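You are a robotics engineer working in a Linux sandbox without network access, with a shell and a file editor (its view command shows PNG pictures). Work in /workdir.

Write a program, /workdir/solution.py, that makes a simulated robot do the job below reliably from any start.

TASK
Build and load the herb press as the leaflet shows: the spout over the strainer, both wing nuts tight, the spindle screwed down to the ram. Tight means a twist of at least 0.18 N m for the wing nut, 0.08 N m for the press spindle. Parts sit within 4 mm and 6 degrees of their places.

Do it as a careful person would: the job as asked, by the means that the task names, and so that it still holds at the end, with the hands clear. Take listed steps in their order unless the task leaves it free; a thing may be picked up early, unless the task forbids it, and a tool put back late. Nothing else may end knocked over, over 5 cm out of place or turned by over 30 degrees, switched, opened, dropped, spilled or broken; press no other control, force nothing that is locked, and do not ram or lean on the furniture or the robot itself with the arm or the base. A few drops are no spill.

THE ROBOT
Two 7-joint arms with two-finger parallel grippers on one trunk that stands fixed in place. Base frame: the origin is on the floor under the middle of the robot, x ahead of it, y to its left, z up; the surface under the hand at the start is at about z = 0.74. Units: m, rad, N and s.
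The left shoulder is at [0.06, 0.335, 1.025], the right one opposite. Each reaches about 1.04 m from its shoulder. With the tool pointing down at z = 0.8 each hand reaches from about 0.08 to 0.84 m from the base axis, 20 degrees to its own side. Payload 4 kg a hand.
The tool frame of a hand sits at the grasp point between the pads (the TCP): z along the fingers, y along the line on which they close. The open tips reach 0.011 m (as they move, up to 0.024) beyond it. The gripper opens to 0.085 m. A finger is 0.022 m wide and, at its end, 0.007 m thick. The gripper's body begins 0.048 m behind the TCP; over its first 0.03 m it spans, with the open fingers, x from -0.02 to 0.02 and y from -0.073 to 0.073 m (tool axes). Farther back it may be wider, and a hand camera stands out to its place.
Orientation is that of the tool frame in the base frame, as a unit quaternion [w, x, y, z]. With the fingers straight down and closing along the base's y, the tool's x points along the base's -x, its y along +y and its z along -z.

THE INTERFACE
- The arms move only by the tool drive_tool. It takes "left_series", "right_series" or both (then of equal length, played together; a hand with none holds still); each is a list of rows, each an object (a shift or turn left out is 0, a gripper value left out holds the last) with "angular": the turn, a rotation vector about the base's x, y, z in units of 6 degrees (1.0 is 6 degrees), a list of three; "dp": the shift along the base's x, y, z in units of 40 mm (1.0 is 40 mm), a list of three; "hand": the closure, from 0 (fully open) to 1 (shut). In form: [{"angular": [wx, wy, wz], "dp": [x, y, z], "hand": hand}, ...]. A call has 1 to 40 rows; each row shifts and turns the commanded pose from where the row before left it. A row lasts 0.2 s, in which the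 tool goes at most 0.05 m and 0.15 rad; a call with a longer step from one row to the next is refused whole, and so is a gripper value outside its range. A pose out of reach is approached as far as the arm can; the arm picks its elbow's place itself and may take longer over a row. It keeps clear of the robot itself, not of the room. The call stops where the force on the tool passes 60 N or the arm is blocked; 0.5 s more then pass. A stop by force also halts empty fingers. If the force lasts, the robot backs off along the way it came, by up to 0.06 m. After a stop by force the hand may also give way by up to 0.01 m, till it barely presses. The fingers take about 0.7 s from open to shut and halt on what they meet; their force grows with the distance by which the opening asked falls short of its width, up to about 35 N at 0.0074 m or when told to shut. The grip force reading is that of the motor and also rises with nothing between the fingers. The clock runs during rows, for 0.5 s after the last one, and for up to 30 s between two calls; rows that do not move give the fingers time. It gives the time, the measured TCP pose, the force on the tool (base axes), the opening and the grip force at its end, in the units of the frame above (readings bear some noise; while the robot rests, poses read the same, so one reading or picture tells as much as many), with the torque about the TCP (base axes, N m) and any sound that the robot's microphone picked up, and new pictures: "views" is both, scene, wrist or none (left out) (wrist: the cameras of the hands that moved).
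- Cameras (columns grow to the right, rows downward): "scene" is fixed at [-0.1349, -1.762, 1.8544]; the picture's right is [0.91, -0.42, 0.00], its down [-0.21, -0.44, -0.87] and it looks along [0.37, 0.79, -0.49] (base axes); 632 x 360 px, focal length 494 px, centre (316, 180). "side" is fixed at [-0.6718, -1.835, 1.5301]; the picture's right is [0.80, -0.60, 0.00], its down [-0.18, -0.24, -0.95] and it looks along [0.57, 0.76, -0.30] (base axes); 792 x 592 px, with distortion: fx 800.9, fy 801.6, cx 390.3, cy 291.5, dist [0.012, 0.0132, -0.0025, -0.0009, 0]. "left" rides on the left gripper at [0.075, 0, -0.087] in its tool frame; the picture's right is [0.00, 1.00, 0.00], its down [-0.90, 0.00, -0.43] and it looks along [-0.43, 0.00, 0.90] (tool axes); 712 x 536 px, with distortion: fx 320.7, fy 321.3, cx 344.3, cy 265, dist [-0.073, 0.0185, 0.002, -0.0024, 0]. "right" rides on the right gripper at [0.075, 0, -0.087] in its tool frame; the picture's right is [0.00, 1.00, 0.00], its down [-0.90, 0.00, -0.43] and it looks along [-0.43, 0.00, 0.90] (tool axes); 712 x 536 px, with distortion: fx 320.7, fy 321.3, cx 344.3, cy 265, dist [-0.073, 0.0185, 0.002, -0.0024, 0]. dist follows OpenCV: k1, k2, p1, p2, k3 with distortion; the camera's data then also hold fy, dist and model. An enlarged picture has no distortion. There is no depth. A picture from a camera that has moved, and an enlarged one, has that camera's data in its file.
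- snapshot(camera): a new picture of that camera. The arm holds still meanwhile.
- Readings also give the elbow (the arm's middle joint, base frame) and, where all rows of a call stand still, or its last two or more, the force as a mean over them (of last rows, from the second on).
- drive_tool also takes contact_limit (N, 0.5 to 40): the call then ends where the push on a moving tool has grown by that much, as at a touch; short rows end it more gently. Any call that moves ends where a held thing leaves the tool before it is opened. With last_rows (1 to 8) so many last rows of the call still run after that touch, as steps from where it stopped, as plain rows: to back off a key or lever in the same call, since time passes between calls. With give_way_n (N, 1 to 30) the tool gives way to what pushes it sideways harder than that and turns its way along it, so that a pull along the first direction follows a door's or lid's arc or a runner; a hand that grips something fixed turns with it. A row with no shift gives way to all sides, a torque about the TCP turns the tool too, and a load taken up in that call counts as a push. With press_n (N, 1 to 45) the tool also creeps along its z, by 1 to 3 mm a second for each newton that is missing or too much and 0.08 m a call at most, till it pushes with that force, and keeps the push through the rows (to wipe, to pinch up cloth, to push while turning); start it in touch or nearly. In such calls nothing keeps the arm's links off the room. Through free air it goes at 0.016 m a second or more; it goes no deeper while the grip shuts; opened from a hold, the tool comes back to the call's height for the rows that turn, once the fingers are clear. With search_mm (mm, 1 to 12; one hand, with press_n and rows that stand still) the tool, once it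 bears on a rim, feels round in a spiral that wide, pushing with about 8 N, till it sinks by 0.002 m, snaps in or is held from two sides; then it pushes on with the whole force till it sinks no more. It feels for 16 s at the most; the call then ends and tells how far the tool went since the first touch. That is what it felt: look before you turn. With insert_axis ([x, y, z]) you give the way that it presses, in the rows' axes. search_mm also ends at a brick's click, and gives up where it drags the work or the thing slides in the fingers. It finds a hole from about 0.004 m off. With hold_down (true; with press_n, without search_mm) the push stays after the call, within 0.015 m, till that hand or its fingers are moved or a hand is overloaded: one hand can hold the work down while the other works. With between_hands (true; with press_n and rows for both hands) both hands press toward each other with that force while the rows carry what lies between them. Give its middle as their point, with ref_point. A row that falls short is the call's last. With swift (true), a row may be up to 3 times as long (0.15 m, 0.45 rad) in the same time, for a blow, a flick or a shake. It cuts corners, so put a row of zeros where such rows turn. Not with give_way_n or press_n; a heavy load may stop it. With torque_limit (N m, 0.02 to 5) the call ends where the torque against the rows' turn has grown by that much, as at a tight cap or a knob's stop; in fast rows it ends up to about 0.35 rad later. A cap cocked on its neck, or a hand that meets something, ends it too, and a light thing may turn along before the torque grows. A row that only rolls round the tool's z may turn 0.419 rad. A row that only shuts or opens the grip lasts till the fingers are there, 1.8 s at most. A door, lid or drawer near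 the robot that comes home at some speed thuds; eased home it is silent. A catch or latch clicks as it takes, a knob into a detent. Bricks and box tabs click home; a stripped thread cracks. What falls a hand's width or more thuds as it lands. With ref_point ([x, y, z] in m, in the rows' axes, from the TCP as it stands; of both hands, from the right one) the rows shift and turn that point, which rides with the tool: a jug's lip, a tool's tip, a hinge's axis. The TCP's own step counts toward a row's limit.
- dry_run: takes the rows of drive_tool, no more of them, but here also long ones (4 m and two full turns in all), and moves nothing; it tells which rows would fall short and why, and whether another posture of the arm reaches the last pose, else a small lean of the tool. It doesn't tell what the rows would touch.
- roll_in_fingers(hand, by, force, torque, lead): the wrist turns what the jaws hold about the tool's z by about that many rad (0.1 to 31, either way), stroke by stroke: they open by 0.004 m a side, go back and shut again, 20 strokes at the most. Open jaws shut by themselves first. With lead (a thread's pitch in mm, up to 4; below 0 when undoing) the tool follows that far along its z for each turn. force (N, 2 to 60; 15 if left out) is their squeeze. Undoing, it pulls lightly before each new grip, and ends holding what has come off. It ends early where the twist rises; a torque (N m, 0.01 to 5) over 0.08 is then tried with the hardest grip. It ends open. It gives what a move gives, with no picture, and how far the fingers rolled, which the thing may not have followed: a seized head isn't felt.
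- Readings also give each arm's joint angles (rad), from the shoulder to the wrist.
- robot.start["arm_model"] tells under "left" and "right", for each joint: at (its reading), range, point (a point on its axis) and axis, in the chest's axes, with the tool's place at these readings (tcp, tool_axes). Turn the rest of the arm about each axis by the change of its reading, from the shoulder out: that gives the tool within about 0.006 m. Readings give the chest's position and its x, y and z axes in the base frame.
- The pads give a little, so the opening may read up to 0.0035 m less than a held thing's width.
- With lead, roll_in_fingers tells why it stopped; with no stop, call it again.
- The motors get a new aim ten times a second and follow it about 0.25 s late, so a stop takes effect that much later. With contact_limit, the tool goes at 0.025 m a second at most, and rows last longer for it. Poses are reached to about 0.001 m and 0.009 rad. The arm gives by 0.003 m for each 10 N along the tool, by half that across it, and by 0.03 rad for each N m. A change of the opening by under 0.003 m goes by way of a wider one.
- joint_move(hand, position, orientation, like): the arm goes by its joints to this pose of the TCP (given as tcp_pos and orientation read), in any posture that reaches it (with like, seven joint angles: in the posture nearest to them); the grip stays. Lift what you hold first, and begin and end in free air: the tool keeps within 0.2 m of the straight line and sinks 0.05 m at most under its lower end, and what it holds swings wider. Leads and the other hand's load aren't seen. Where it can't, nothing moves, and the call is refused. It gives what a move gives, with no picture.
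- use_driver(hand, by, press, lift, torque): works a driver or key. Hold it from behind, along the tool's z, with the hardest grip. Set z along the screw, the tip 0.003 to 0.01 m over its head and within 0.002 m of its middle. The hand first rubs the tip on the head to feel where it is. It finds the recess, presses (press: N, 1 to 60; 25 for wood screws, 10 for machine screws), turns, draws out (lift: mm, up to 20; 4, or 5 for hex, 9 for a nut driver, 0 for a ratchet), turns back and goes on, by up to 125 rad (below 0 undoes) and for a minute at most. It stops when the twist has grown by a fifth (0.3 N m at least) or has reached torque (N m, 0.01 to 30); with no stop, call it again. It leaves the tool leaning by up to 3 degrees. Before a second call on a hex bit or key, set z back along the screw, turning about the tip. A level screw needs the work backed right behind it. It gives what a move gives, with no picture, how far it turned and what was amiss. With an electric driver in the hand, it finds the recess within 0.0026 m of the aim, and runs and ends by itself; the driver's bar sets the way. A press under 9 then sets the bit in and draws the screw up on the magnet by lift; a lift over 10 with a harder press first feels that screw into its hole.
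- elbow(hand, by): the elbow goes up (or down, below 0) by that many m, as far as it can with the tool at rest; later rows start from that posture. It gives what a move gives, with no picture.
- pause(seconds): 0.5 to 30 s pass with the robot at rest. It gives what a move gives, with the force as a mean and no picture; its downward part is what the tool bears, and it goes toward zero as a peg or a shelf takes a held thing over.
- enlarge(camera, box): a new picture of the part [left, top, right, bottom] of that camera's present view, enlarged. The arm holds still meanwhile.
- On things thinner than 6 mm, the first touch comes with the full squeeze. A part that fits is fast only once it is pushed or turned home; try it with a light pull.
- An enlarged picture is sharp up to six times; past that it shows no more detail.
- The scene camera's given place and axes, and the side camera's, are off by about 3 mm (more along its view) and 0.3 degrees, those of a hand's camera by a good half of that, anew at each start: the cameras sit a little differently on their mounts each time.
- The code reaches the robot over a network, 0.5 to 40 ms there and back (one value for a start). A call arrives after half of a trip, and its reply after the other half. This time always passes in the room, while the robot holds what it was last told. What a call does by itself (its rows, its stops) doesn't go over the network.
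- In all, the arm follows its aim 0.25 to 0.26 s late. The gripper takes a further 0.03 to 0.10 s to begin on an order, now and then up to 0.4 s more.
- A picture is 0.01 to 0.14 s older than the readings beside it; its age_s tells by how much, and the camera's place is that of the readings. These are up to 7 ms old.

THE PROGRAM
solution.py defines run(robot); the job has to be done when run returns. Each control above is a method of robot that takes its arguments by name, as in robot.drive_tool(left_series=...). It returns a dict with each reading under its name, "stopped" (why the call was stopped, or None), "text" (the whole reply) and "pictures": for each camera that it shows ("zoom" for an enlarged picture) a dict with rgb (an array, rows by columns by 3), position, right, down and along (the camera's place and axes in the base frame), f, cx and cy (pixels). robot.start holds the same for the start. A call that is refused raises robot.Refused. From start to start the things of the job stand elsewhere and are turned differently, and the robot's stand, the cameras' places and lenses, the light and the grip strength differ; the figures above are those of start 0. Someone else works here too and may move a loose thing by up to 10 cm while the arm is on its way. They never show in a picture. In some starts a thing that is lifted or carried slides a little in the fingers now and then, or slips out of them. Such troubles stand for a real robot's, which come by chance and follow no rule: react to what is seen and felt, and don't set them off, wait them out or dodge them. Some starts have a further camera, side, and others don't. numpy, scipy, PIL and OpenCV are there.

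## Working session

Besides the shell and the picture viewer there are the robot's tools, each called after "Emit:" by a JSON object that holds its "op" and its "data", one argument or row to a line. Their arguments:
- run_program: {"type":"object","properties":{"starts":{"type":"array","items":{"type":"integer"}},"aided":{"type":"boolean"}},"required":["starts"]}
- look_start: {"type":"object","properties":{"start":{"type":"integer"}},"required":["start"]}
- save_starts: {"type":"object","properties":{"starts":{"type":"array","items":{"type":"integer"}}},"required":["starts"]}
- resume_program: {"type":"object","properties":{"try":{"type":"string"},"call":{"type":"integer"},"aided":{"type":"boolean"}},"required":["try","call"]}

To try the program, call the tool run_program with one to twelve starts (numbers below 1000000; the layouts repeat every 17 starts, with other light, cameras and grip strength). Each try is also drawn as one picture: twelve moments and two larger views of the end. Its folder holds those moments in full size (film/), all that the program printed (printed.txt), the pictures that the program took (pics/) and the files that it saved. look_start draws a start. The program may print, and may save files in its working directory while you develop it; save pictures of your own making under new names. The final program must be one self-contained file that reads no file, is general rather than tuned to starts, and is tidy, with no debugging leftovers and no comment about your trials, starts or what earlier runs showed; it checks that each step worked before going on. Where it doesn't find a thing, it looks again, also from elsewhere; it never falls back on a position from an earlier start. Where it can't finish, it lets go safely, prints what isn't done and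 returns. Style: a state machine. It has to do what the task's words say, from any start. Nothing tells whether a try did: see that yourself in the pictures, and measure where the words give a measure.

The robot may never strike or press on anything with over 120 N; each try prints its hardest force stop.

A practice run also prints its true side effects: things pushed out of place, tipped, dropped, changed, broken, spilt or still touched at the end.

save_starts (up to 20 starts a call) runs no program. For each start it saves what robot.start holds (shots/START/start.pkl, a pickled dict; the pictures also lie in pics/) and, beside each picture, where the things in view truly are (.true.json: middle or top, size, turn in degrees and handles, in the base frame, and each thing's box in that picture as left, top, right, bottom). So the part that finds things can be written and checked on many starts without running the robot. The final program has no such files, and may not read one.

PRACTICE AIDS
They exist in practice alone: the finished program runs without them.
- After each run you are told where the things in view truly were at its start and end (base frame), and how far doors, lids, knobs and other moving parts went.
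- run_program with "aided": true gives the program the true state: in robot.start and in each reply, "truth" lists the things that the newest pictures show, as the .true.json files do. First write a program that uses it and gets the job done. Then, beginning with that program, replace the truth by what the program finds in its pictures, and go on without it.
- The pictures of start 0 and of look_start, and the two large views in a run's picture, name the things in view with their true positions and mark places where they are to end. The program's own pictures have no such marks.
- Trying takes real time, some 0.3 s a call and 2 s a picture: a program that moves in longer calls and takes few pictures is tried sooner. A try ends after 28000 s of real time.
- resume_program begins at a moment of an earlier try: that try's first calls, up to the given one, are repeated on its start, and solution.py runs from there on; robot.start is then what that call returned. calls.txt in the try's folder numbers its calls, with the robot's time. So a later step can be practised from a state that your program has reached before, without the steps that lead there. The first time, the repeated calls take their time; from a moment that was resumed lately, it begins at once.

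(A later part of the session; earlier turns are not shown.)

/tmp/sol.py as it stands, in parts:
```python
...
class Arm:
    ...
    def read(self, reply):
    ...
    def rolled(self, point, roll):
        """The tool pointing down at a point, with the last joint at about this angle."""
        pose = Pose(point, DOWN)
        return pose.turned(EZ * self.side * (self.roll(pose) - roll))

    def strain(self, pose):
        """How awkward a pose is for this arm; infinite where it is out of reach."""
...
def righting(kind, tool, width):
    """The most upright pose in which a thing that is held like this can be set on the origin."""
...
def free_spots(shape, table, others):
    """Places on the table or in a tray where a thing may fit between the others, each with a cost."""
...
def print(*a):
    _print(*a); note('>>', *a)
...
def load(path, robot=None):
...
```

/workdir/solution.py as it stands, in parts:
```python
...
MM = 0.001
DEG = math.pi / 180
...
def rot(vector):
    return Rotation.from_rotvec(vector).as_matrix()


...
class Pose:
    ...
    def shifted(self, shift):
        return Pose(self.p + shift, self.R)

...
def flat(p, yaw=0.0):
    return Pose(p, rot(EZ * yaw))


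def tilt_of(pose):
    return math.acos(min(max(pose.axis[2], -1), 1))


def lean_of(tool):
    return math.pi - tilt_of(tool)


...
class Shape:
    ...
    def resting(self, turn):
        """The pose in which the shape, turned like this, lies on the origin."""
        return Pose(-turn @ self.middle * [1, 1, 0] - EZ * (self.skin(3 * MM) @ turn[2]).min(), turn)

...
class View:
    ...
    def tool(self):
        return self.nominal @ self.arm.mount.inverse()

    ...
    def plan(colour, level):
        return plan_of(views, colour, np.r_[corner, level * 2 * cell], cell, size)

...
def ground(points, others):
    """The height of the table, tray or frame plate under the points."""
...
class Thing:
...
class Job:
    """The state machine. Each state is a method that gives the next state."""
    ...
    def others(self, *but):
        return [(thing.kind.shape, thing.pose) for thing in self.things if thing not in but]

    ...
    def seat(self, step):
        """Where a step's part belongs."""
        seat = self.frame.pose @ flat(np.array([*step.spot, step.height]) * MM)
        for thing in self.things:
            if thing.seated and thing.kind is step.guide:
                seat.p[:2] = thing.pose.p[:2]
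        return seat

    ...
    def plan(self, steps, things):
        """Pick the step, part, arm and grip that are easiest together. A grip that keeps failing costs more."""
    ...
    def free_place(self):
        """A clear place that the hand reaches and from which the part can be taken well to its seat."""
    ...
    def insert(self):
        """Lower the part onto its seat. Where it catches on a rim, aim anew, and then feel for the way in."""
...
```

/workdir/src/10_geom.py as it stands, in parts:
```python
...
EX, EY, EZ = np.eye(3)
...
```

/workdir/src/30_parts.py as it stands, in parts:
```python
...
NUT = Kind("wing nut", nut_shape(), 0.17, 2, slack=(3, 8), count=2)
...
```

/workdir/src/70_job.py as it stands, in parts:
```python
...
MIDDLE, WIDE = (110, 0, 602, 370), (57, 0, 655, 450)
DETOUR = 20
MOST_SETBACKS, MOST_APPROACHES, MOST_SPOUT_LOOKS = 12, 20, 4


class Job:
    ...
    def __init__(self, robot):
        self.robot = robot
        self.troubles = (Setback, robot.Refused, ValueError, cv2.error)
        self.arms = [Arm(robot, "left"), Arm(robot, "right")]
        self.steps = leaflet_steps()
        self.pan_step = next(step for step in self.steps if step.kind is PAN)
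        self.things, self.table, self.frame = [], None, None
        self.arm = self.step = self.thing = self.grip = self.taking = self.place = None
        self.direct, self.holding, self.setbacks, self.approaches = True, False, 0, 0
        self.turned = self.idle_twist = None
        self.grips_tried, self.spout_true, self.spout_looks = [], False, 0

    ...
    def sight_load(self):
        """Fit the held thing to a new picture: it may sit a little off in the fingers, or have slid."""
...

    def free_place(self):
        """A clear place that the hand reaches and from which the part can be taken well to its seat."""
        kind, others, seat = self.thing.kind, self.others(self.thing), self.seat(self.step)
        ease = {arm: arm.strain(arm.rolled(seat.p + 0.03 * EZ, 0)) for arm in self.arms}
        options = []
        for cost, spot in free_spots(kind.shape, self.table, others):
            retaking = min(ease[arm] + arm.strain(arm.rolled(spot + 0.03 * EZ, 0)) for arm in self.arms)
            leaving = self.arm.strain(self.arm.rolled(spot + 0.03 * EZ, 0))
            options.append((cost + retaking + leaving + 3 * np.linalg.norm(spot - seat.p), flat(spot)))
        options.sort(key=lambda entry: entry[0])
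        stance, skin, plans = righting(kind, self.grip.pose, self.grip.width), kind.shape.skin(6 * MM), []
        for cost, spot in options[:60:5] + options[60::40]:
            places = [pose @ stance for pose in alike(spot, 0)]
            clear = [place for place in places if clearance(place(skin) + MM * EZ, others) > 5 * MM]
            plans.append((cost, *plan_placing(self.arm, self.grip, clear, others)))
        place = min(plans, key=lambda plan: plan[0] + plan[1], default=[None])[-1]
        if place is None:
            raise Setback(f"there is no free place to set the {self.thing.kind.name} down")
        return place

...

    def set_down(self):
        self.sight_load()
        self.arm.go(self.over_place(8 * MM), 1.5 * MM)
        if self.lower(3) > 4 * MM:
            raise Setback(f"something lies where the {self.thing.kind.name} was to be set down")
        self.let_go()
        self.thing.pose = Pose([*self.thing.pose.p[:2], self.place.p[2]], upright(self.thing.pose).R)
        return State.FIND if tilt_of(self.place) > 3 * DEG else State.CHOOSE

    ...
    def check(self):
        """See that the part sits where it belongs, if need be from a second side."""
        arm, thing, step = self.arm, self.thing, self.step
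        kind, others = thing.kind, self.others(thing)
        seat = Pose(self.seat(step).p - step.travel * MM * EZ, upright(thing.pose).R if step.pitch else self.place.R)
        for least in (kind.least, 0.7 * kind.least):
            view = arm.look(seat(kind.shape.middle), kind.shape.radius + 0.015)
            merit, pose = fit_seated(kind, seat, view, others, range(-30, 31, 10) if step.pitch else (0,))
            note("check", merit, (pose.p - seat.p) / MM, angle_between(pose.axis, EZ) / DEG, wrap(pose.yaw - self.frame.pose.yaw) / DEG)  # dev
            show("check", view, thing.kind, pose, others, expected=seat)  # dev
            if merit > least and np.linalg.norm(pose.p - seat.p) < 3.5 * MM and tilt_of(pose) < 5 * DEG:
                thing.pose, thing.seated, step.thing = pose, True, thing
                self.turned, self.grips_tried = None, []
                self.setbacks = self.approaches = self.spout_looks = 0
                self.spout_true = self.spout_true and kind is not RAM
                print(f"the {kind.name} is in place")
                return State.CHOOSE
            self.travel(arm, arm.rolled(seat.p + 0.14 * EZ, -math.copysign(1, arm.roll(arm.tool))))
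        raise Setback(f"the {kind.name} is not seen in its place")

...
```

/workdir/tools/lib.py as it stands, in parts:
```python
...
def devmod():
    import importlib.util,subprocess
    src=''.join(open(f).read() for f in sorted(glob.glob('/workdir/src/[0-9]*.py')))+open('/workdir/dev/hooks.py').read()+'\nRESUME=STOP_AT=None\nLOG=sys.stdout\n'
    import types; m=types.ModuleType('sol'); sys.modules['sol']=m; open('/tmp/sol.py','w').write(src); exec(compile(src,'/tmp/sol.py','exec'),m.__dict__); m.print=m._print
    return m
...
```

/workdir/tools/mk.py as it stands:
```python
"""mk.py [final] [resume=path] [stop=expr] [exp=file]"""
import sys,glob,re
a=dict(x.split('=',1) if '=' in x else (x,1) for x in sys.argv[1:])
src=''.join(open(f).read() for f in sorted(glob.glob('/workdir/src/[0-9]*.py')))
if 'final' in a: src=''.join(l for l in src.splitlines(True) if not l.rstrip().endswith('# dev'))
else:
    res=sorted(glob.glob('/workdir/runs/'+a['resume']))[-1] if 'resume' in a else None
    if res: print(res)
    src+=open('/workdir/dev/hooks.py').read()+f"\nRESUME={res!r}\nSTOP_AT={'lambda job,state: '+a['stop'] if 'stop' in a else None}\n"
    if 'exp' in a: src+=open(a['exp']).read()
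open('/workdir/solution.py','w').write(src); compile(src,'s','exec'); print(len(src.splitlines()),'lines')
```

```bash
cd /workdir; cat dev/true_job.py; cat dev/t51.py | head -60; cat dev/hooks.py; grep -n "def resting" -A14 src/20_shapes.py; grep -n "NUT = " -B2 -A10 src/30_parts.py; cat tools/vt.py | head -40
```

```text
NAMES = {'press frame':FRAME,'press ram':RAM,'press beam':BEAM,'brass collar':COLLAR,'wing nut':NUT,'press spindle':SPINDLE,'stave basket':BASKET,'oil cup':CUP,'brass strainer':STRAINER,'drip pan':PAN,'drain disc':DISC,'herb bag':BAG,'teal parts tray':TEAL_TRAY,'cream parts tray':CREAM_TRAY}
def tp(t):
    k = NAMES[t['name']]; pose = flat([*t['centre'][:2], t['foot_top_z'][0]], t['yaw'] * DEG)
    return pose.shifted(pose.R[:, 1] * .013) if k is PAN else pose
def true_job(raw):
    robot = Counting(raw); job = Job(robot)
    TRUTH[0] = raw.start['truth'] if isinstance(raw.start['truth'], list) else raw.start['truth']['things']
    job.things = [Thing(NAMES[t['name']], tp(t)) for t in TRUTH[0] if t['name'] in NAMES]
    job.frame = [t for t in job.things if t.kind is FRAME][0]
    views = [a.look() for a in job.arms]
    for a, v in zip(job.arms, views): a.wood = wood_tone([v])
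    job.table = np.array([[0.3,-0.6],[1.05,-0.6],[1.05,0.6],[0.3,0.6]])
    return job
def tr(name): return [t for t in TRUTH[0] if t['name'] == name][0]
import sys,glob; sys.path.insert(0,'/workdir/tools')
from lib import *
S=devmod(); MM,DEG=S.MM,S.DEG
ims=[]
for f in ['038_start7/v049','038_start7/v104','027_start2/v188']:
    d=S.load(glob.glob('/workdir/runs/'+f+'_track*.pkl')[0]); k=d['kind']; others=[(a.shape,p) for a,p in d['others']]; pose=d['pose']
    for v in d['close']:
        im=overlay(S,v,[(k.shape,pose)],1,others); c=v.project(pose(k.shape.middle)).astype(int); r=200
        im=cv2.copyMakeBorder(im,r,r,r,r,cv2.BORDER_CONSTANT); ims.append(cv2.resize(im[c[1]:c[1]+2*r,c[0]:c[0]+2*r],(520,520),interpolation=cv2.INTER_CUBIC))
save('sheet',tile(ims,3,(520,520)))


# ======== dev hooks
import pickle, time, os, sys, io, traceback, zlib, resource
np.set_printoptions(precision=4, suppress=True, linewidth=250)
LOG = None
T0 = time.time()
CALLS = [0]
TRUTH = [None]
def fmt(a):
    if isinstance(a, (float, np.floating)): return '%.3g' % a
    if isinstance(a, np.ndarray): return '[' + ' '.join(('%.4f' if 0.02 < abs(a).max() < 1.3 and len(a) == 3 and 0.7 < a[2] < 1.3 and a[0] > 0.2 else '%.2f') % v for v in a.ravel()) + ']'
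    if isinstance(a, (list, tuple)): return '(' + ' '.join(map(fmt, a)) + ')'
    return str(a)
def note(*a):
    global LOG
    if LOG is None: LOG = open('log.txt', 'w')
    LOG.write(' '.join(map(fmt, a)) + '\n'); LOG.flush()
_print = print
def print(*a):
    _print(*a); note('>>', *a)
def trace(arm, n, options):
    r = arm.reply
    extra = [l for l in r['text'].split('\n') if not l.startswith(('left', 'right', 'chest', 'time_s'))]
    note('      .', CALLS[0], r['time_s'], arm.hand[0], n, options or '', arm.tool.p, 'yaw %.0f' % (arm.tool.yaw / DEG), 'gap %.1f' % (arm.gap * 1000), 'F', arm.force, 'M', arm.moment, 'q', arm.joints, *extra)
def show(name, view, kind, pose, others, **more):
    P(open('v%03d_%s_%s.pkl' % (CALLS[0], name, kind.name.split()[-1]), 'wb')).dump(dict(view=view, kind=kind, pose=pose, others=[([k for k in FIXTURES + PARTS if k.shape is s][0], p) for s, p in others], truth=TRUTH[0], **more))
    for t in TRUTH[0] or []:
        if t['name'].split()[-1] == kind.name.split()[-1] and np.linalg.norm(np.subtract(t['centre'], pose(kind.shape.middle))) < 0.05:
            note('      true', (np.subtract(t['centre'], pose(kind.shape.middle))) / MM, 'yaw', t['yaw'], 'tilt', t['tilt'], 'foot', t['foot_top_z'][0], {k: v for k, v in t.items() if k not in ('name','centre','size','yaw','tilt','foot_top_z','box')} or '')
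    im = (255 * (view.rgb / 255.) ** 0.75).astype(np.uint8)
    p, _ = view.edges(kind.shape, pose, others)
    for q in view.project(p): cv2.circle(im, tuple(int(v * 16) for v in q), 18, (255, 0, 0), -1, cv2.LINE_AA, 4)
    cv2.imwrite('v%03d_%s_%s.jpg' % (CALLS[0], name, kind.name.split()[-1]), im[:, :, ::-1])
class Counting:
    def __init__(s, robot): s.r = robot; s.start = robot.start; s.Refused = robot.Refused
    def __getattr__(s, name):
        f = getattr(s.r, name)
        def call(**k):
            CALLS[0] += 1
            r = f(**k)
            if r.get('truth'): TRUTH[0] = r['truth'] if isinstance(r['truth'], list) else r['truth'].get('things')
            return r
        return call
SAVED = {}
class P(pickle.Pickler):
    def persistent_id(s, o):
        if isinstance(o, Counting): return ('robot',)
        if isinstance(o, Kind): return ('kind', o.name)
        if isinstance(o, State): return ('state', o.name)
        if isinstance(o, type) and issubclass(o, Job): return ('class', 'Job')
        if isinstance(o, type) and o.__name__ in ('Job', 'Arm', 'Pose', 'View', 'Thing', 'Step', 'Grip'): return ('class', o.__name__)
        if isinstance(o, np.ndarray) and o.nbytes > 100000:
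            if o.dtype != np.uint8: return ('array', '', o.shape)
            key = zlib.crc32(np.ascontiguousarray(o))
            if key not in SAVED:
                SAVED[key] = 'a%d.png' % len(SAVED); cv2.imwrite(SAVED[key], o)
            return ('array', SAVED[key], o.shape)
def load(path, robot=None):
    cache = {}
    class U(pickle.Unpickler):
        def persistent_load(s, p):
            if p[0] == 'robot': return robot
            if p[0] == 'kind': return [k for k in FIXTURES + PARTS if k.name == p[1]][0]
            if p[0] == 'state': return State[p[1]]
            if p[0] == 'class': return globals()[p[1]]
            if not p[1]: return np.ones(p[2], np.float32)
            if p[1] not in cache: cache[p[1]] = cv2.imread(os.path.join(os.path.dirname(path), p[1]))
            return cache[p[1]]
    return U(open(path, 'rb')).load()
def checkpoint(job, state):
    note('##', state.name, job.thing.kind.name if job.thing else '', 'call', CALLS[0], 'real %.0f' % (time.time() - T0), 'cpu %.0f' % time.process_time(), 'MB', resource.getrusage(0).ru_maxrss // 1024)
    if state.name not in ('REGRIP', 'SCREW') or job.turned < 5: P(open('c%03d_%s.pkl' % (CALLS[0], state.name), 'wb')).dump((job, state))
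    if STOP_AT and STOP_AT(job, state): raise SystemExit
def run(robot):
    robot = Counting(robot)
    try:
        if RESUME:
            job, state = load(RESUME, robot); CALLS[0] = int(os.path.basename(RESUME)[1:].split('_')[0])
            fresh = leaflet_steps()
            for a, b in zip(job.steps, fresh): a.__dict__.update({k: v for k, v in b.__dict__.items() if k != 'thing'})
            for k, v in Job.__new__(Job).__dict__.items(): job.__dict__.setdefault(k, v)
            if 'experiment' in globals(): return experiment(job, state)
            job.run(state)
        else: Job(robot).run()
    except SystemExit: pass
    except Exception: note(traceback.format_exc()); raise
96:    def resting(self, turn):
97-        """The pose in which the shape, turned like this, lies on the origin."""
98-        return Pose(-turn @ self.middle * [1, 1, 0] - EZ * (self.skin(3 * MM) @ turn[2]).min(), turn)
99-
100-    def distance(self, points, stretch=1, filled=False):
101-        """Signed distance of points, in the shape's own frame, from its solids.
102-
103-        Heights count stretch times. With filled, all that lies under a solid counts as solid too.
104-        """
105-        x, y, z = np.moveaxis(points, -1, 0)
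106-        best = np.full(x.shape, np.inf)
107-        for outer, inner, z0, z1, cx, cy in self.tubes:
108-            r = np.hypot(x - cx, y - cy)
109-            a = np.maximum(r - outer, inner - r) if inner else r - outer
110-            b = stretch * np.maximum(z0 - filled - z, z - z1)
179-BEAM = Kind("beam", beam_shape(), 0.28, 2, (2.5, 13), (5, 8))
180-COLLAR = Kind("collar", collar_shape(), 0.25, count=2, reversible=True)
181:NUT = Kind("wing nut", nut_shape(), 0.17, 2, slack=(3, 8), count=2)
182-SPINDLE = Kind("spindle", spindle_shape(), 0.21, 12)
183-SPOUT = spout_shape()
184-SUPPORTS = (FRAME, TEAL_TRAY, CREAM_TRAY)
185-FIXTURES = SUPPORTS + (LEAFLET,)
186-PARTS = (CUP, STRAINER, PAN, DISC, BAG, BASKET, RAM, BEAM, COLLAR, NUT, SPINDLE)
187-
188-# Mean and spread of log(red / green), log(blue / green) and log(green), counted from the table's wood.
189-COLOURS = {
190-    "wood": ((0, 0, -0.1), (0.03, 0.035, 0.4)),
191-    "cream": ((-0.09, 0.12, 0.15), (0.025, 0.03, 0.35)),
import numpy as np, cv2
def tile(ims,n,sz=(475,358)):
    ims=[cv2.resize(i,sz,interpolation=cv2.INTER_AREA) for i in ims]
    while len(ims)%n: ims.append(ims[0]*0)
    return np.vstack([np.hstack(ims[i:i+n]) for i in range(0,len(ims),n)])
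def save(name,im): cv2.imwrite(f'/workdir/view/{name}.png',np.ascontiguousarray(im[:,:,::-1]))
def proj(c,P):
    v=np.asarray(P)-c['position']; z=v@c['along']; x=v@c['right']/z; y=v@c['down']/z
    if 'dist' in c:
        k1,k2,p1,p2,k3=c['dist']; r=x*x+y*y; k=1+r*(k1+r*(k2+r*k3))
        x,y=x*k+2*p1*x*y+p2*(r+2*x*x),y*k+p1*(r+2*y*y)+2*p2*x*y
    return np.stack([c['cx']+c['f']*x,c['cy']+c.get('fy',c['f'])*y],-1)
def rect(c,o,u,v,ur,vr,s=8,grid=5):
    a=np.arange(ur[0],ur[1],1/s); b=np.arange(vr[1],vr[0],-1/s)
    P=np.array(o)+a[None,:,None]*np.array(u)/1000+b[:,None,None]*np.array(v)/1000
    m=proj(c,P).astype(np.float32)
    im=cv2.remap(c['rgb'],m[...,0],m[...,1],cv2.INTER_LINEAR)
    im=(255*(im/255.)**0.7).astype(np.uint8)
    if grid:
        o2=im.copy()
        for g in range(int(np.ceil(ur[0]/grid))*grid,int(ur[1])+1,grid):
            x=int((g-ur[0])*s); cv2.line(o2,(x,0),(x,im.shape[0]),(0,0,255) if g%(2*grid) else (255,0,0),1)
        for g in range(int(np.ceil(vr[0]/grid))*grid,int(vr[1])+1,grid):
            y=int((vr[1]-g)*s); cv2.line(o2,(0,y),(im.shape[1],y),(0,0,255) if g%(2*grid) else (255,0,0),1)
        im=cv2.addWeighted(im,0.65,o2,0.35,0)
        for g in range(int(np.ceil(ur[0]/grid/2))*grid*2,int(ur[1])+1,grid*2): cv2.putText(im,str(g),(int((g-ur[0])*s)+2,12),0,0.4,(255,0,0),1)
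        for g in range(int(np.ceil(vr[0]/grid/2))*grid*2,int(vr[1])+1,grid*2): cv2.putText(im,str(g),(2,int((vr[1]-g)*s)-2),0,0.4,(255,0,0),1)
    return im
def side(c,o,ur,vr,**k):
    d=np.array(o)-c['position']; d[2]=0; d/=np.linalg.norm(d)
    return rect(c,o,[d[1],-d[0],0],[0,0,1],ur,vr,**k)
def hcat(ims):
    h=max(i.shape[0] for i in ims); return np.hstack([np.pad(i,((0,h-i.shape[0]),(0,4),(0,0))) for i in ims])
def vcat(ims):
    w=max(i.shape[1] for i in ims); return np.vstack([np.pad(i,((0,4),(0,w-i.shape[1]),(0,0))) for i in ims])
```

```bash
cd /workdir; grep -n "def devmod" -A14 tools/lib.py; grep -n "def nut_shape" -A12 src/30_parts.py; sed -n 62,82p src/70_job.py; sed -n 119,177p src/70_job.py; python - <<'E'
import json,glob
for t in json.load(open('shots/107/pics/000_scene.true.json'))['things'] if isinstance(json.load(open('shots/107/pics/000_scene.true.json')),dict) else json.load(open('shots/107/pics/000_scene.true.json')): print({k:v for k,v in t.items() if k!='box'})
E
python - <<'E'
import json,glob
d='/workdir/runs/043_start107'
calls=[l.split() for l in open(d+'/calls.txt') if l.split()[-1]=='enlarge']; fs=sorted(glob.glob(d+'/pics/*_zoom.json'))
for c,f in zip(calls,fs):
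    if 690<float(c[1])<1350:
        j=json.load(open(f))
        if j['f']>1200 and j['position'][2]<0.95: print(c[0],c[1],j['position'],j['along'],j['right'],j['f'])
E
```

```text
63:def devmod():
64-    import importlib.util,subprocess
65-    src=''.join(open(f).read() for f in sorted(glob.glob('/workdir/src/[0-9]*.py')))+open('/workdir/dev/hooks.py').read()+'\nRESUME=STOP_AT=None\nLOG=sys.stdout\n'
66-    import types; m=types.ModuleType('sol'); sys.modules['sol']=m; open('/tmp/sol.py','w').write(src); exec(compile(src,'/tmp/sol.py','exec'),m.__dict__); m.print=m._print
67-    return m
68-def ck(S,pat):
69-    return S.load(sorted(glob.glob('/workdir/runs/'+pat))[-1])[0]
70-def vrect(v,o,ur,vr,s=10,grid=2,R=np.eye(3),axes=(0,1)):
71-    c=v.camera; d=dict(position=c.p,right=c.R[:,0],down=c.R[:,1],along=c.R[:,2],f=v.f,cx=v.centre[0]-.5,cy=v.centre[1]-.5,rgb=v.rgb)
72-    return rect(d,o,R[:,axes[0]],R[:,axes[1]],ur,vr,s,grid)
73-def picview(S,run,n,arm):
74-    d=glob.glob('/workdir/runs/'+run)[-1]
75-    p=json.load(open(f'{d}/pics/{n:03d}_zoom.json')); p['rgb']=cv2.imread(f'{d}/pics/{n:03d}_zoom.png')[:,:,::-1].copy()
76-    return S.View(p,arm)
129:def nut_shape():
130-    s = Shape(1.5).coated("steel").tube(9.5, 5.2, 0, 10).ring("steel", 7.3, 10)
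131-    s.circle(9.5, 9.7).circle(5.45, 9.7).circle(9.5, 0.2).circle(5.45, 0.3).side(9.5, 1, 9)
132-    wing = ((9.5, 1), (20, 5.2), (23.4, 14.3), (20.3, 20.3), (14.5, 19), (9.3, 11))
133-    for sign in (1, -1):
134-        for x0, x1, z0, z1 in ((9, 15, 3, 12), (14.5, 20.3, 5.2, 19.8), (20, 23, 12, 16)):
135-            s.box(*sorted((sign * x0, sign * x1)), -1.9, 1.9, z0, z1)
136-        for y in (-1.95, 1.95):
137-            s.line(*((sign * x, y, z) for x, z in wing))
138-        s.stripe("grey", (sign * 10, 0, 11), (sign * 22, 0, 17))
139-        s.stripe("not steel", (-16, sign * 15, 10), (16, sign * 15, 10))
140-        s.stripe("not steel", (sign * 30, -8, 10), (sign * 30, 8, 10))
141-    return s
    def others(self, *but):
        return [(thing.kind.shape, thing.pose) for thing in self.things if thing not in but]

    def loose(self, kind):
        return [thing for thing in self.things if thing.kind is kind and not thing.seated]

    def missing(self, kind):
        return kind.count - sum(thing.kind is kind for thing in self.things)

    def seat(self, step):
        """Where a step's part belongs."""
        seat = self.frame.pose @ flat(np.array([*step.spot, step.height]) * MM)
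        for thing in self.things:
            if thing.seated and thing.kind is step.guide:
                seat.p[:2] = thing.pose.p[:2]
        return seat

    def seats(self, step):
        """All the poses in which a step's part may meet its seat."""
        return alike(self.seat(step), 0 if step.pitch else step.kind.fold)

    def track(self, kind, views, near):
        """Look closely wherever the views may show a loose thing of this kind; tells whether there is one."""
        shape, others = kind.shape, self.others()
        found = search(kind, views, others, self.table)
        standing = [np.r_[pose(shape.coat.mean(0))[:2], pose.p[2]] for _, pose in found]
        for spot in chain(standing, islice(colour_spots(kind, views, others, self.table, near), 6)):
            close = self.look_round(spot + 0.015 * EZ, shape.radius + 0.025)
            merit, pose = search_fallen(kind, spot, close, others)
            note("track", kind.name, spot, merit, pose(shape.middle), "tilt", tilt_of(pose) / DEG)  # dev
            show("track", close[-1], kind, pose, others, close=close, wide=views, spot=spot, table=self.table, near=near)  # dev
            if merit > 0.7 * kind.least and agreement(shape, pose, close, others) > 0.25:
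                self.things.append(Thing(kind, fit_resting(kind, pose, close, others), close))
                return True
        return False

    def sight(self, thing):
        """Fit a loose thing to a new close picture; tells whether it is there."""
        kind, others = thing.kind, self.others(thing)
        view = self.arm.look(thing.middle, kind.shape.radius + 0.015)
        merit, anew = settle(kind, thing.pose, [view], others, 2.5, 4)
        views = thing.views + [view]
        pose = fit_resting(kind, thing.pose, views, others)
        unmoved = agreement(kind.shape, pose, [view], others)
        note("sight", kind.name, merit, (anew.p - thing.pose.p) / MM, unmoved, agreement(kind.shape, anew, [view], others))  # dev
        if merit < 0.6 * kind.least and unmoved < 0.4:
            show("missed", view, kind, anew, others)  # dev
            return False
        if unmoved < 0.7 * agreement(kind.shape, anew, [view], others):
            views, pose = [view], fit_resting(kind, anew, [view], others)
        thing.views, thing.pose = views, pose
        note("   at", thing.pose.p, "yaw %.1f" % (thing.pose.yaw / DEG), "tilt", angle_between(thing.pose.axis, EZ) / DEG, "views", len(thing.views), quality(kind.shape, thing.pose, [view], others)[0])  # dev
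        show("sight", view, kind, thing.pose, others)  # dev
        return True

    def sight_frame(self):
        """Fit the frame to a new picture."""
        view, others = self.arm.look(self.frame.middle - 0.03 * EZ, 0.13), self.others(self.frame)
        pose = refine(FRAME.shape, self.frame.pose, [view], others, freedom((4, 4, 0), (0, 0, 2)))
        merit = quality(FRAME.shape, pose, [view], others)[0]
        note("frame", merit, (pose.p - self.frame.pose.p) / MM, (pose.yaw - self.frame.pose.yaw) / DEG)  # dev
        show("frame", view, FRAME, pose, others)  # dev
        if merit > FRAME.least:
            self.move_frame(pose)
        elif self.search_near(self.frame, [view, self.arm.look()]):
            raise Setback("the press frame has moved")

    def sight_load(self):
        """Fit the held thing to a new picture: it may sit a little off in the fingers, or have slid."""
        arm, thing = self.arm, self.thing
        self.check_hold()
        view, others = arm.look(thing.middle, thing.kind.shape.radius + 0.012), self.others(thing)
        expected = view.tool @ self.grip.pose.inverse()
        _, thing.pose = fit_held(thing.kind, expected, view, others)
        if thing.kind is PAN:
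            thing.pose = follow_spout(thing.pose, view, others, 8) or thing.pose
        note("load", _, (thing.pose.p - expected.p) @ view.tool.R / MM, rotvec(thing.pose.R @ expected.R.T) @ view.tool.R / DEG)  # dev
        show("load", view, thing.kind, thing.pose, others, expected=expected)  # dev
        self.grip = Grip(thing.pose.inverse() @ view.tool, self.grip.width)

{'name': 'press frame', 'centre': [0.577, 0.033, 0.833], 'size': [0.22, 0.18, 0.186], 'yaw': 80.0, 'tilt': 0, 'foot_top_z': [0.74, 0.926]}
{'name': 'oil cup', 'centre': [0.594, 0.254, 0.76], 'size': [0.046, 0.046, 0.03], 'yaw': 43.0, 'tilt': 0, 'foot_top_z': [0.745, 0.775]}
{'name': 'brass strainer', 'centre': [0.823, 0.029, 0.749], 'size': [0.05, 0.049, 0.018], 'yaw': 20.0, 'tilt': 0, 'foot_top_z': [0.74, 0.758]}
{'name': 'drip pan', 'centre': [0.66, 0.381, 0.757], 'size': [0.104, 0.13, 0.024], 'yaw': 78.0, 'tilt': 1, 'foot_top_z': [0.745, 0.77]}
{'name': 'drain disc', 'centre': [0.541, 0.363, 0.75], 'size': [0.05, 0.05, 0.011], 'yaw': -86.0, 'tilt': 0, 'foot_top_z': [0.745, 0.756]}
{'name': 'herb bag', 'centre': [0.762, 0.139, 0.752], 'size': [0.048, 0.048, 0.025], 'yaw': -5.0, 'tilt': 0, 'foot_top_z': [0.74, 0.765]}
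{'name': 'stave basket', 'centre': [0.754, -0.148, 0.767], 'size': [0.059, 0.059, 0.055], 'yaw': 118.0, 'tilt': 0, 'foot_top_z': [0.74, 0.795]}
{'name': 'press ram', 'centre': [0.493, -0.146, 0.761], 'size': [0.051, 0.051, 0.042], 'yaw': -169.0, 'tilt': 0, 'foot_top_z': [0.74, 0.782]}
{'name': 'press beam', 'centre': [0.615, -0.472, 0.758], 'size': [0.188, 0.037, 0.02], 'yaw': 132.0, 'tilt': 6, 'foot_top_z': [0.739, 0.777]}
{'name': 'brass collar', 'centre': [0.668, -0.122, 0.744], 'size': [0.022, 0.022, 0.009], 'yaw': -54.0, 'tilt': 0, 'foot_top_z': [0.74, 0.749]}
{'name': 'brass collar', 'centre': [0.565, -0.277, 0.749], 'size': [0.022, 0.022, 0.009], 'yaw': -47.0, 'tilt': 0, 'foot_top_z': [0.745, 0.754]}
{'name': 'wing nut', 'centre': [0.785, -0.03, 0.75], 'size': [0.047, 0.018, 0.021], 'yaw': 5.0, 'tilt': 0, 'foot_top_z': [0.74, 0.761]}
{'name': 'wing nut', 'centre': [0.565, -0.137, 0.75], 'size': [0.047, 0.018, 0.021], 'yaw': -116.0, 'tilt': 0, 'foot_top_z': [0.74, 0.761]}
{'name': 'press spindle', 'centre': [0.839, -0.209, 0.779], 'size': [0.052, 0.052, 0.078], 'yaw': 91.0, 'tilt': 0, 'foot_top_z': [0.74, 0.818]}
{'name': 'teal parts tray', 'centre': [0.64, 0.315, 0.746], 'size': [0.24, 0.3, 0.012], 'yaw': -86.0, 'tilt': 0, 'foot_top_z': [0.74, 0.752]}
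{'name': 'cream parts tray', 'centre': [0.645, -0.315, 0.76], 'size': [0.24, 0.3, 0.04], 'yaw': -90.0, 'tilt': 0, 'foot_top_z': [0.74, 0.78]}
401 760.5 [0.4535, -0.0437, 0.9384] [0.2176, -0.2944, -0.9306] [0.8673, 0.4956, 0.046] 1308.5
425 823.0 [0.4595, -0.0487, 0.938] [0.1838, -0.3222, -0.9286] [0.8693, 0.4944, 0.0005] 1308.5
449 887.5 [0.526, -0.1602, 0.9393] [-0.1839, 0.2997, -0.9362] [-0.877, -0.4801, 0.0186] 1244.6
472 951.8 [0.4558, -0.0461, 0.9372] [0.1966, -0.3168, -0.9279] [0.8727, 0.4879, 0.0183] 1301.1
493 1007.4 [0.4541, -0.0504, 0.9367] [0.2163, -0.3057, -0.9272] [0.8502, 0.5257, 0.025] 1293.0
515 1064.1 [0.4549, -0.053, 0.9385] [0.2201, -0.2888, -0.9317] [0.844, 0.5353, 0.0335] 1301.1
537 1121.2 [0.4551, -0.0459, 0.9389] [0.2035, -0.313, -0.9276] [0.8649, 0.5015, 0.0205] 1316.2
559 1178.7 [0.4582, -0.0484, 0.938] [0.1934, -0.3156, -0.929] [0.8637, 0.5039, 0.0086] 1300.4
581 1242.3 [0.5269, -0.1786, 0.9275] [-0.1893, 0.444, -0.8758] [-0.905, -0.425, -0.0199] 1207.4
606 1331.1 [0.4556, -0.156, 0.9417] [0.2621, 0.1405, -0.9547] [-0.5669, 0.823, -0.0345] 1254.7
```

```bash
cd /workdir; cat > dev/t52.py <<'E'
import sys,glob,json,pickle,time; sys.path.insert(0,'/workdir/tools')
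from lib import *
S=devmod(); MM,DEG=S.MM,S.DEG; S.note=lambda *a:None
class R:
    Refused=KeyError
def make(n):
    r=R(); r.start=pickle.load(open(f'/workdir/shots/{n}/start.pkl','rb'))
    job=S.Job(r); T={}
    for f in glob.glob(f'/workdir/shots/{n}/pics/*.true.json'):
        d=json.load(open(f)); d=d['things'] if isinstance(d,dict) else d
        for t in d: T[t['name']]=t
    tp=lambda t:S.flat([*t['centre'][:2],t['foot_top_z'][0]],t['yaw']*DEG)
    job.frame=S.Thing(S.FRAME,tp(T['press frame']))
    job.things=[job.frame]+[S.Thing(k,tp(T[n])) for k,n in ((S.TEAL_TRAY,'teal parts tray'),(S.CREAM_TRAY,'cream parts tray'),(S.SPINDLE,'press spindle')) if n in T]
    job.table=np.array([[0.44,-0.6],[1.05,-0.6],[1.05,0.6],[0.44,0.6]])
    job.use=lambda arm:setattr(job,'arm',arm)
    return job
def build(job,upto):
    for st in job.steps[:upto]:
        st.thing=S.Thing(st.kind,job.seat(st).shifted(-st.travel*MM*S.EZ),seated=True); job.things.append(st.thing)
    return job.steps[upto]
def lying(kind,spot,yaw,tilt):
    return S.flat(spot,yaw)@kind.shape.resting(S.rot(-S.EX*tilt*DEG))
def rounds(job,step,thing,most=12,tilt=104,say=True):
    kind=thing.kind
    for i in range(most):
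        job.plan([step],[thing]); job.grips_tried.append(job.grip); job.arm.tool=job.taking[0]
        place=job.free_place(); left=S.tilt_of(place)/DEG; tool=place@job.grip.pose
        if say: print(i,job.arm.hand,'take lean %.0f'%(S.lean_of(job.taking[0])/DEG),'width %.1f'%(job.grip.width/MM),'left tilt %.0f'%left,'place',place.p,'heading %.0f'%(np.degrees(np.arctan2(*place.R[1::-1,2]))),'lean %.0f'%(S.lean_of(tool)/DEG))
        job.arm.tool=tool.shifted(0.1*S.EZ)
        if left<25: return i+1
        thing.pose=lying(kind,[*place.p[:2],S.ground(place.p[None],job.others(thing))[0]],np.arctan2(*place.R[1::-1,2])-np.pi/2,tilt)
    return 99
if __name__=='__main__':
    job=make(107); step=build(job,11); job.arm=job.arms[1]
    thing=S.Thing(S.NUT,lying(S.NUT,[0.497,-0.107,0.74],30*DEG,104)); job.things.append(thing)
    t=time.time(); print(rounds(job,step,thing),time.time()-t)
E
python dev/t52.py; cmp solution.py data/final_v3.py && echo same
```

```text
0 right take lean 4 width 46.8 left tilt 40 place [ 0.5192 -0.1415  0.7461] heading 120 lean 60
1 right take lean 24 width 46.8 left tilt 20 place [ 0.5177 -0.1389  0.7432] heading 120 lean 60
2 7.413239479064941
same
```

```bash
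cd /workdir; for d in runs/0[2-4]*; do n=$(ls $d/c*_CHOOSE.pkl 2>/dev/null | wc -l); [ $n -gt 0 ] && echo -n "$(basename $d):$n "; done; echo; ls shots | tr '\n' ' '; cat > dev/t53.py <<'E'
import sys; sys.path.insert(0,'/workdir/dev')
from t52 import *
for x in (0.38,0.41,0.425):
    job=make(107); job.table[[0,3],0]=x; step=build(job,11); job.arm=job.arms[1]
    thing=S.Thing(S.NUT,lying(S.NUT,[0.497,-0.107,0.74],30*DEG,108)); job.things.append(thing)
    t=time.time(); print(x,rounds(job,step,thing,5,108),time.time()-t)
E
timeout 100 python dev/t53.py
```

```text
021_start22:11 021_start23:17 021_start24:11 024_start24:17 024_start25:15 024_start26:15 024_start29:15 026_start3:18 027_start2:9 028_start6:5 029_start2:9 030_start27:26 030_start28:14 030_start30:29 030_start31:16 030_start32:17 030_start33:17 031_start2:3 031_start6:2 032_start2:10 032_start6:20 033_start27:18 033_start30:20 033_start34:16 033_start35:16 034_start36:8 034_start37:8 034_start38:8 034_start40:14 034_start41:8 034_start42:8 034_start43:8 035_start53:14 035_start54:15 035_start55:14 035_start56:15 035_start58:16 036_start36:16 036_start53:18 036_start55:18 036_start56:17 037_start44:13 037_start47:13 037_start50:13 038_start1:3 038_start11:3 038_start4:3 038_start7:3 039_start12:4 039_start14:2 039_start16:2 039_start7:2 039_start9:2 040_start14:32 040_start16:27 040_start5:31 041_start45:27 041_start48:21 
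0 1 10 107 11 12 13 14 15 16 2 3 4 5 6 7 8 9 0 right take lean 2 width 46.8 left tilt 50 place [ 0.4506 -0.1158  0.7473] heading 150 lean 60
1 right take lean 38 width 46.8 left tilt 14 place [ 0.4572 -0.1261  0.7423] heading 120 lean 56
0.38 2 6.734561443328857
0 right take lean 2 width 46.8 left tilt 50 place [ 0.4762 -0.1306  0.7473] heading 60 lean 60
1 left take lean 8 width 46.8 left tilt 52 place [0.5585 0.2665 0.7525] heading 45 lean 48
2 left take lean 38 width 46.8 left tilt 14 place [0.6954 0.2743 0.7473] heading -75 lean 56
0.41 3 9.182986736297607
0 right take lean 2 width 46.8 left tilt 50 place [ 0.5318 -0.1426  0.7473] heading 120 lean 60
1 right take lean 8 width 46.8 left tilt 52 place [ 0.4842 -0.124   0.7475] heading 0 lean 48
2 right take lean 8 width 46.8 left tilt 40 place [ 0.5312 -0.1415  0.7461] heading 120 lean 60
3 right take lean 8 width 46.8 left tilt 52 place [ 0.4842 -0.124   0.7475] heading 0 lean 48
4 right take lean 8 width 46.8 left tilt 40 place [ 0.5312 -0.1415  0.7461] heading 120 lean 60
0.425 99 14.25077199935913
```

```bash
cd /workdir; rm -rf data/src_v3; cp -r src data/src_v3; python - <<'E'
import re
p='src/70_job.py'; s=open(p).read()
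old=s[s.index("    def free_place(self):"):s.index("        for cost, spot in options[:60:5]")]
new='''    def free_place(self):
        """A clear place that the hand reaches and from which the part can be taken well to its seat.

        A place that did not help before costs more. A part that may fall over again needs room for a leaning hand.
        """
        kind, others, seat = self.thing.kind, self.others(self.thing), self.seat(self.step)
        ease = {arm: arm.strain(arm.rolled(seat.p + 0.03 * EZ, 0)) for arm in self.arms}
        stance = righting(kind, self.grip.pose, self.grip.width)
        room = LEANING_ROOM * (tilt_of(stance) > 25 * DEG)
        options = []
        for cost, spot in free_spots(kind.shape, self.table, others):
            cost += min(ease[arm] + arm.strain(arm.rolled(spot + 0.03 * EZ, 0)) for arm in self.arms)
            cost += self.arm.strain(self.arm.rolled(spot + 0.03 * EZ, 0)) + 3 * np.linalg.norm(spot - seat.p)
            cost += 40 * max(room - np.linalg.norm(spot - self.frame.pose.p), 0)
            cost += PEN * sum(np.linalg.norm(spot - tried) < 0.1 for tried in self.places_tried)
            options.append((cost, flat(spot)))
        options.sort(key=lambda entry: entry[0])
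        skin, plans = kind.shape.skin(6 * MM), []
'''
s=s.replace(old,new)
s=s.replace("DETOUR = 20\n","DETOUR = 20\nLEANING_ROOM = 0.26\nPEN = 2\n")
s=s.replace("self.grips_tried, self.spout_true, self.spout_looks = [], False, 0","self.grips_tried, self.places_tried, self.spout_true, self.spout_looks = [], [], False, 0")
s=s.replace("self.turned, self.grips_tried = None, []","self.turned, self.grips_tried, self.places_tried = None, [], []")
s=s.replace("""    def set_down(self):
        self.sight_load()
""","""    def set_down(self):
        self.places_tried.append(self.place.p)
        self.sight_load()
""")
open(p,'w').write(s)
p='dev/t52.py'; s=open(p).read()
s=s.replace("        job.arm.tool=tool.shifted","        job.places_tried.append(place.p); job.arm.tool=tool.shifted").replace("if left<25","if left<35")
open(p,'w').write(s)
E
cat > dev/t54.py <<'E'
import sys,os; sys.path.insert(0,'/workdir/dev')
from t52 import *
S.LEANING_ROOM,S.PEN=float(sys.argv[1]),float(sys.argv[2])
res=[]
for run in ['030_start27','030_start28','030_start30','030_start31','030_start32','030_start33','033_start34','033_start35','035_start53','035_start54','035_start55','035_start56','035_start58','040_start5']:
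    rng=np.random.default_rng(int(run.split('start')[1]))
    f=sorted(glob.glob(f'/workdir/runs/{run}/c*_CHOOSE.pkl'))[0]
    old=S.load(f)[0]; job=make(int(run.split('start')[1])%17); job.table=old.table
    job.frame=S.Thing(S.FRAME,old.frame.pose); job.things=[job.frame]+[S.Thing(t.kind,t.pose) for t in old.things if t.kind in (S.TEAL_TRAY,S.CREAM_TRAY,S.LEAFLET,S.SPINDLE)]
    step=build(job,11); job.arm=job.arms[1]
    spots=[s for c,s in S.free_spots(S.NUT.shape,job.table,job.others()) if np.linalg.norm(s-job.frame.pose.p)<0.19 and c<3.5]
    spot=spots[rng.integers(len(spots))]; d=job.frame.pose.p-spot
    thing=S.Thing(S.NUT,lying(S.NUT,spot,np.arctan2(d[1],d[0])-np.pi/2+rng.normal()*0.4,108)); job.things.append(thing)
    try: res.append(rounds(job,step,thing,5,108,False))
    except S.Setback as e: res.append(str(e)[:20])
print(sys.argv[1:],res)
E
export OMP_NUM_THREADS=1 OPENBLAS_NUM_THREADS=1; (timeout 280 python dev/t54.py 0 0 & timeout 280 python dev/t54.py 0.26 2; wait)
```

```text
['0.26', '2'] [1, 2, 2, 2, 3, 'there is no way to t', 1, 2, 2, 2, 1, 1, 1, 1]
['0', '0'] [1, 2, 2, 2, 2, 'there is no way to t', 1, 2, 2, 2, 1, 1, 1, 1]
```

```bash
cd /workdir; export OMP_NUM_THREADS=1 OPENBLAS_NUM_THREADS=1; timeout 100 python dev/t53.py & cat > dev/t55.py <<'E'
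import sys,os; sys.path.insert(0,'/workdir/dev')
from t52 import *
for run in ['030_start33','030_start32']:
    rng=np.random.default_rng(int(run.split('start')[1]))
    f=sorted(glob.glob(f'/workdir/runs/{run}/c*_CHOOSE.pkl'))[0]
    old=S.load(f)[0]; job=make(int(run.split('start')[1])%17); job.table=old.table
    job.frame=S.Thing(S.FRAME,old.frame.pose); job.things=[job.frame]+[S.Thing(t.kind,t.pose) for t in old.things if t.kind in (S.TEAL_TRAY,S.CREAM_TRAY,S.LEAFLET,S.SPINDLE)]
    step=build(job,11); job.arm=job.arms[1]
    spots=[s for c,s in S.free_spots(S.NUT.shape,job.table,job.others()) if np.linalg.norm(s-job.frame.pose.p)<0.19 and c<3.5]
    spot=spots[rng.integers(len(spots))]; d=job.frame.pose.p-spot
    thing=S.Thing(S.NUT,lying(S.NUT,spot,np.arctan2(d[1],d[0])-np.pi/2+rng.normal()*0.4,108)); job.things.append(thing)
    print(run,'spot',spot,[(t.kind.name,t.pose.p,round(t.pose.yaw/DEG)) for t in job.things if not t.seated])
    try: rounds(job,step,thing,5,108,True)
    except S.Setback as e: print(e)
E
timeout 100 python dev/t55.py > /tmp/o55; wait; cat /tmp/o55
```

```text
0 right take lean 2 width 46.8 left tilt 50 place [ 0.4402 -0.1906  0.7473] heading 60 lean 60
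1 right take lean 18 width 46.8 left tilt 30 place [ 0.6587 -0.2728  0.7498] heading 75 lean 60
0.38 2 7.628770351409912
0 right take lean 2 width 46.8 left tilt 50 place [ 0.658  -0.2753  0.7523] heading 75 lean 60
1 right take lean 28 width 46.8 left tilt 20 place [ 0.4817 -0.1269  0.7432] heading 120 lean 60
0.41 2 5.348906517028809
0 right take lean 2 width 46.8 left tilt 50 place [ 0.658  -0.2753  0.7523] heading 75 lean 60
1 right take lean 28 width 46.8 left tilt 20 place [ 0.4937 -0.1269  0.7432] heading 120 lean 60
0.425 2 5.154012203216553
030_start33 spot [0.72  0.056 0.74 ] [('press frame', array([0.578 , 0.0549, 0.7401]), -2), ('teal tray', array([0.4953, 0.3551, 0.74  ]), 90), ('cream tray', array([ 0.4954, -0.2651,  0.74  ]), -90), ('leaflet', array([ 0.7631, -0.1694,  0.74  ]), -88), ('spindle', array([ 0.4516, -0.1336,  0.74  ]), 13), ('wing nut', array([0.7292, 0.054 , 0.7521]), -102)]
there is no way to take hold of the wing nut
030_start32 spot [ 0.732 -0.184  0.74 ] [('press frame', array([ 0.5749, -0.1048,  0.7401]), -90), ('teal tray', array([0.5201, 0.2283, 0.74  ]), 87), ('cream tray', array([ 0.5449, -0.4149,  0.74  ]), -90), ('leaflet', array([ 0.8392, -0.2104,  0.74  ]), -97), ('spindle', array([ 0.638 , -0.3466,  0.7451]), 9), ('wing nut', array([ 0.7413, -0.1856,  0.7521]), -100)]
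0 right take lean 18 width 46.8 left tilt 42 place [ 0.5593 -0.3593  0.7514] heading -45 lean 48
1 right take lean 8 width 46.8 left tilt 40 place [ 0.5624 -0.4061  0.7511] heading 75 lean 60
2 right take lean 28 width 46.8 left tilt 20 place [ 0.4217 -0.1389  0.7432] heading 120 lean 60
```

```bash
cd /workdir; sed -i '/^PEN = 2$/d; s/cost += PEN \* sum/cost += 2 * sum/' src/70_job.py; python tools/mk.py final; cp solution.py data/final_v4.py; diff data/final_v3.py solution.py; awk 'length>120' solution.py | wc -l; python -m pyflakes solution.py 2>/dev/null | head; timeout 60 python dev/t53.py
```

```text
2182 lines
1585a1586
> LEANING_ROOM = 0.26
1602c1603
<         self.grips_tried, self.spout_true, self.spout_looks = [], False, 0
---
>         self.grips_tried, self.places_tried, self.spout_true, self.spout_looks = [], [], False, 0
1828c1829,1832
<         """A clear place that the hand reaches and from which the part can be taken well to its seat."""
---
>         """A clear place that the hand reaches and from which the part can be taken well to its seat.
> 
>         A place that did not help before costs more. A part that may fall over again needs room for a leaning hand.
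>         """
1830a1835,1836
>         stance = righting(kind, self.grip.pose, self.grip.width)
>         room = LEANING_ROOM * (tilt_of(stance) > 25 * DEG)
1833,1835c1839,1843
<             retaking = min(ease[arm] + arm.strain(arm.rolled(spot + 0.03 * EZ, 0)) for arm in self.arms)
<             leaving = self.arm.strain(self.arm.rolled(spot + 0.03 * EZ, 0))
<             options.append((cost + retaking + leaving + 3 * np.linalg.norm(spot - seat.p), flat(spot)))
---
>             cost += min(ease[arm] + arm.strain(arm.rolled(spot + 0.03 * EZ, 0)) for arm in self.arms)
>             cost += self.arm.strain(self.arm.rolled(spot + 0.03 * EZ, 0)) + 3 * np.linalg.norm(spot - seat.p)
>             cost += 40 * max(room - np.linalg.norm(spot - self.frame.pose.p), 0)
>             cost += 2 * sum(np.linalg.norm(spot - tried) < 0.1 for tried in self.places_tried)
>             options.append((cost, flat(spot)))
1837c1845
<         stance, skin, plans = righting(kind, self.grip.pose, self.grip.width), kind.shape.skin(6 * MM), []
---
>         skin, plans = kind.shape.skin(6 * MM), []
1975a1984
>         self.places_tried.append(self.place.p)
2095c2104
<                 self.turned, self.grips_tried = None, []
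---
>                 self.turned, self.grips_tried, self.places_tried = None, [], []
0
0 right take lean 2 width 46.8 left tilt 50 place [ 0.4402 -0.1906  0.7473] heading 60 lean 60
1 right take lean 18 width 46.8 left tilt 30 place [ 0.6587 -0.2728  0.7498] heading 75 lean 60
0.38 2 7.66999626159668
0 right take lean 2 width 46.8 left tilt 50 place [ 0.658  -0.2753  0.7523] heading 75 lean 60
1 right take lean 28 width 46.8 left tilt 20 place [ 0.4817 -0.1269  0.7432] heading 120 lean 60
0.41 2 5.275200366973877
0 right take lean 2 width 46.8 left tilt 50 place [ 0.658  -0.2753  0.7523] heading 75 lean 60
1 right take lean 28 width 46.8 left tilt 20 place [ 0.4937 -0.1269  0.7432] heading 120 lean 60
0.425 2 5.334381580352783
```

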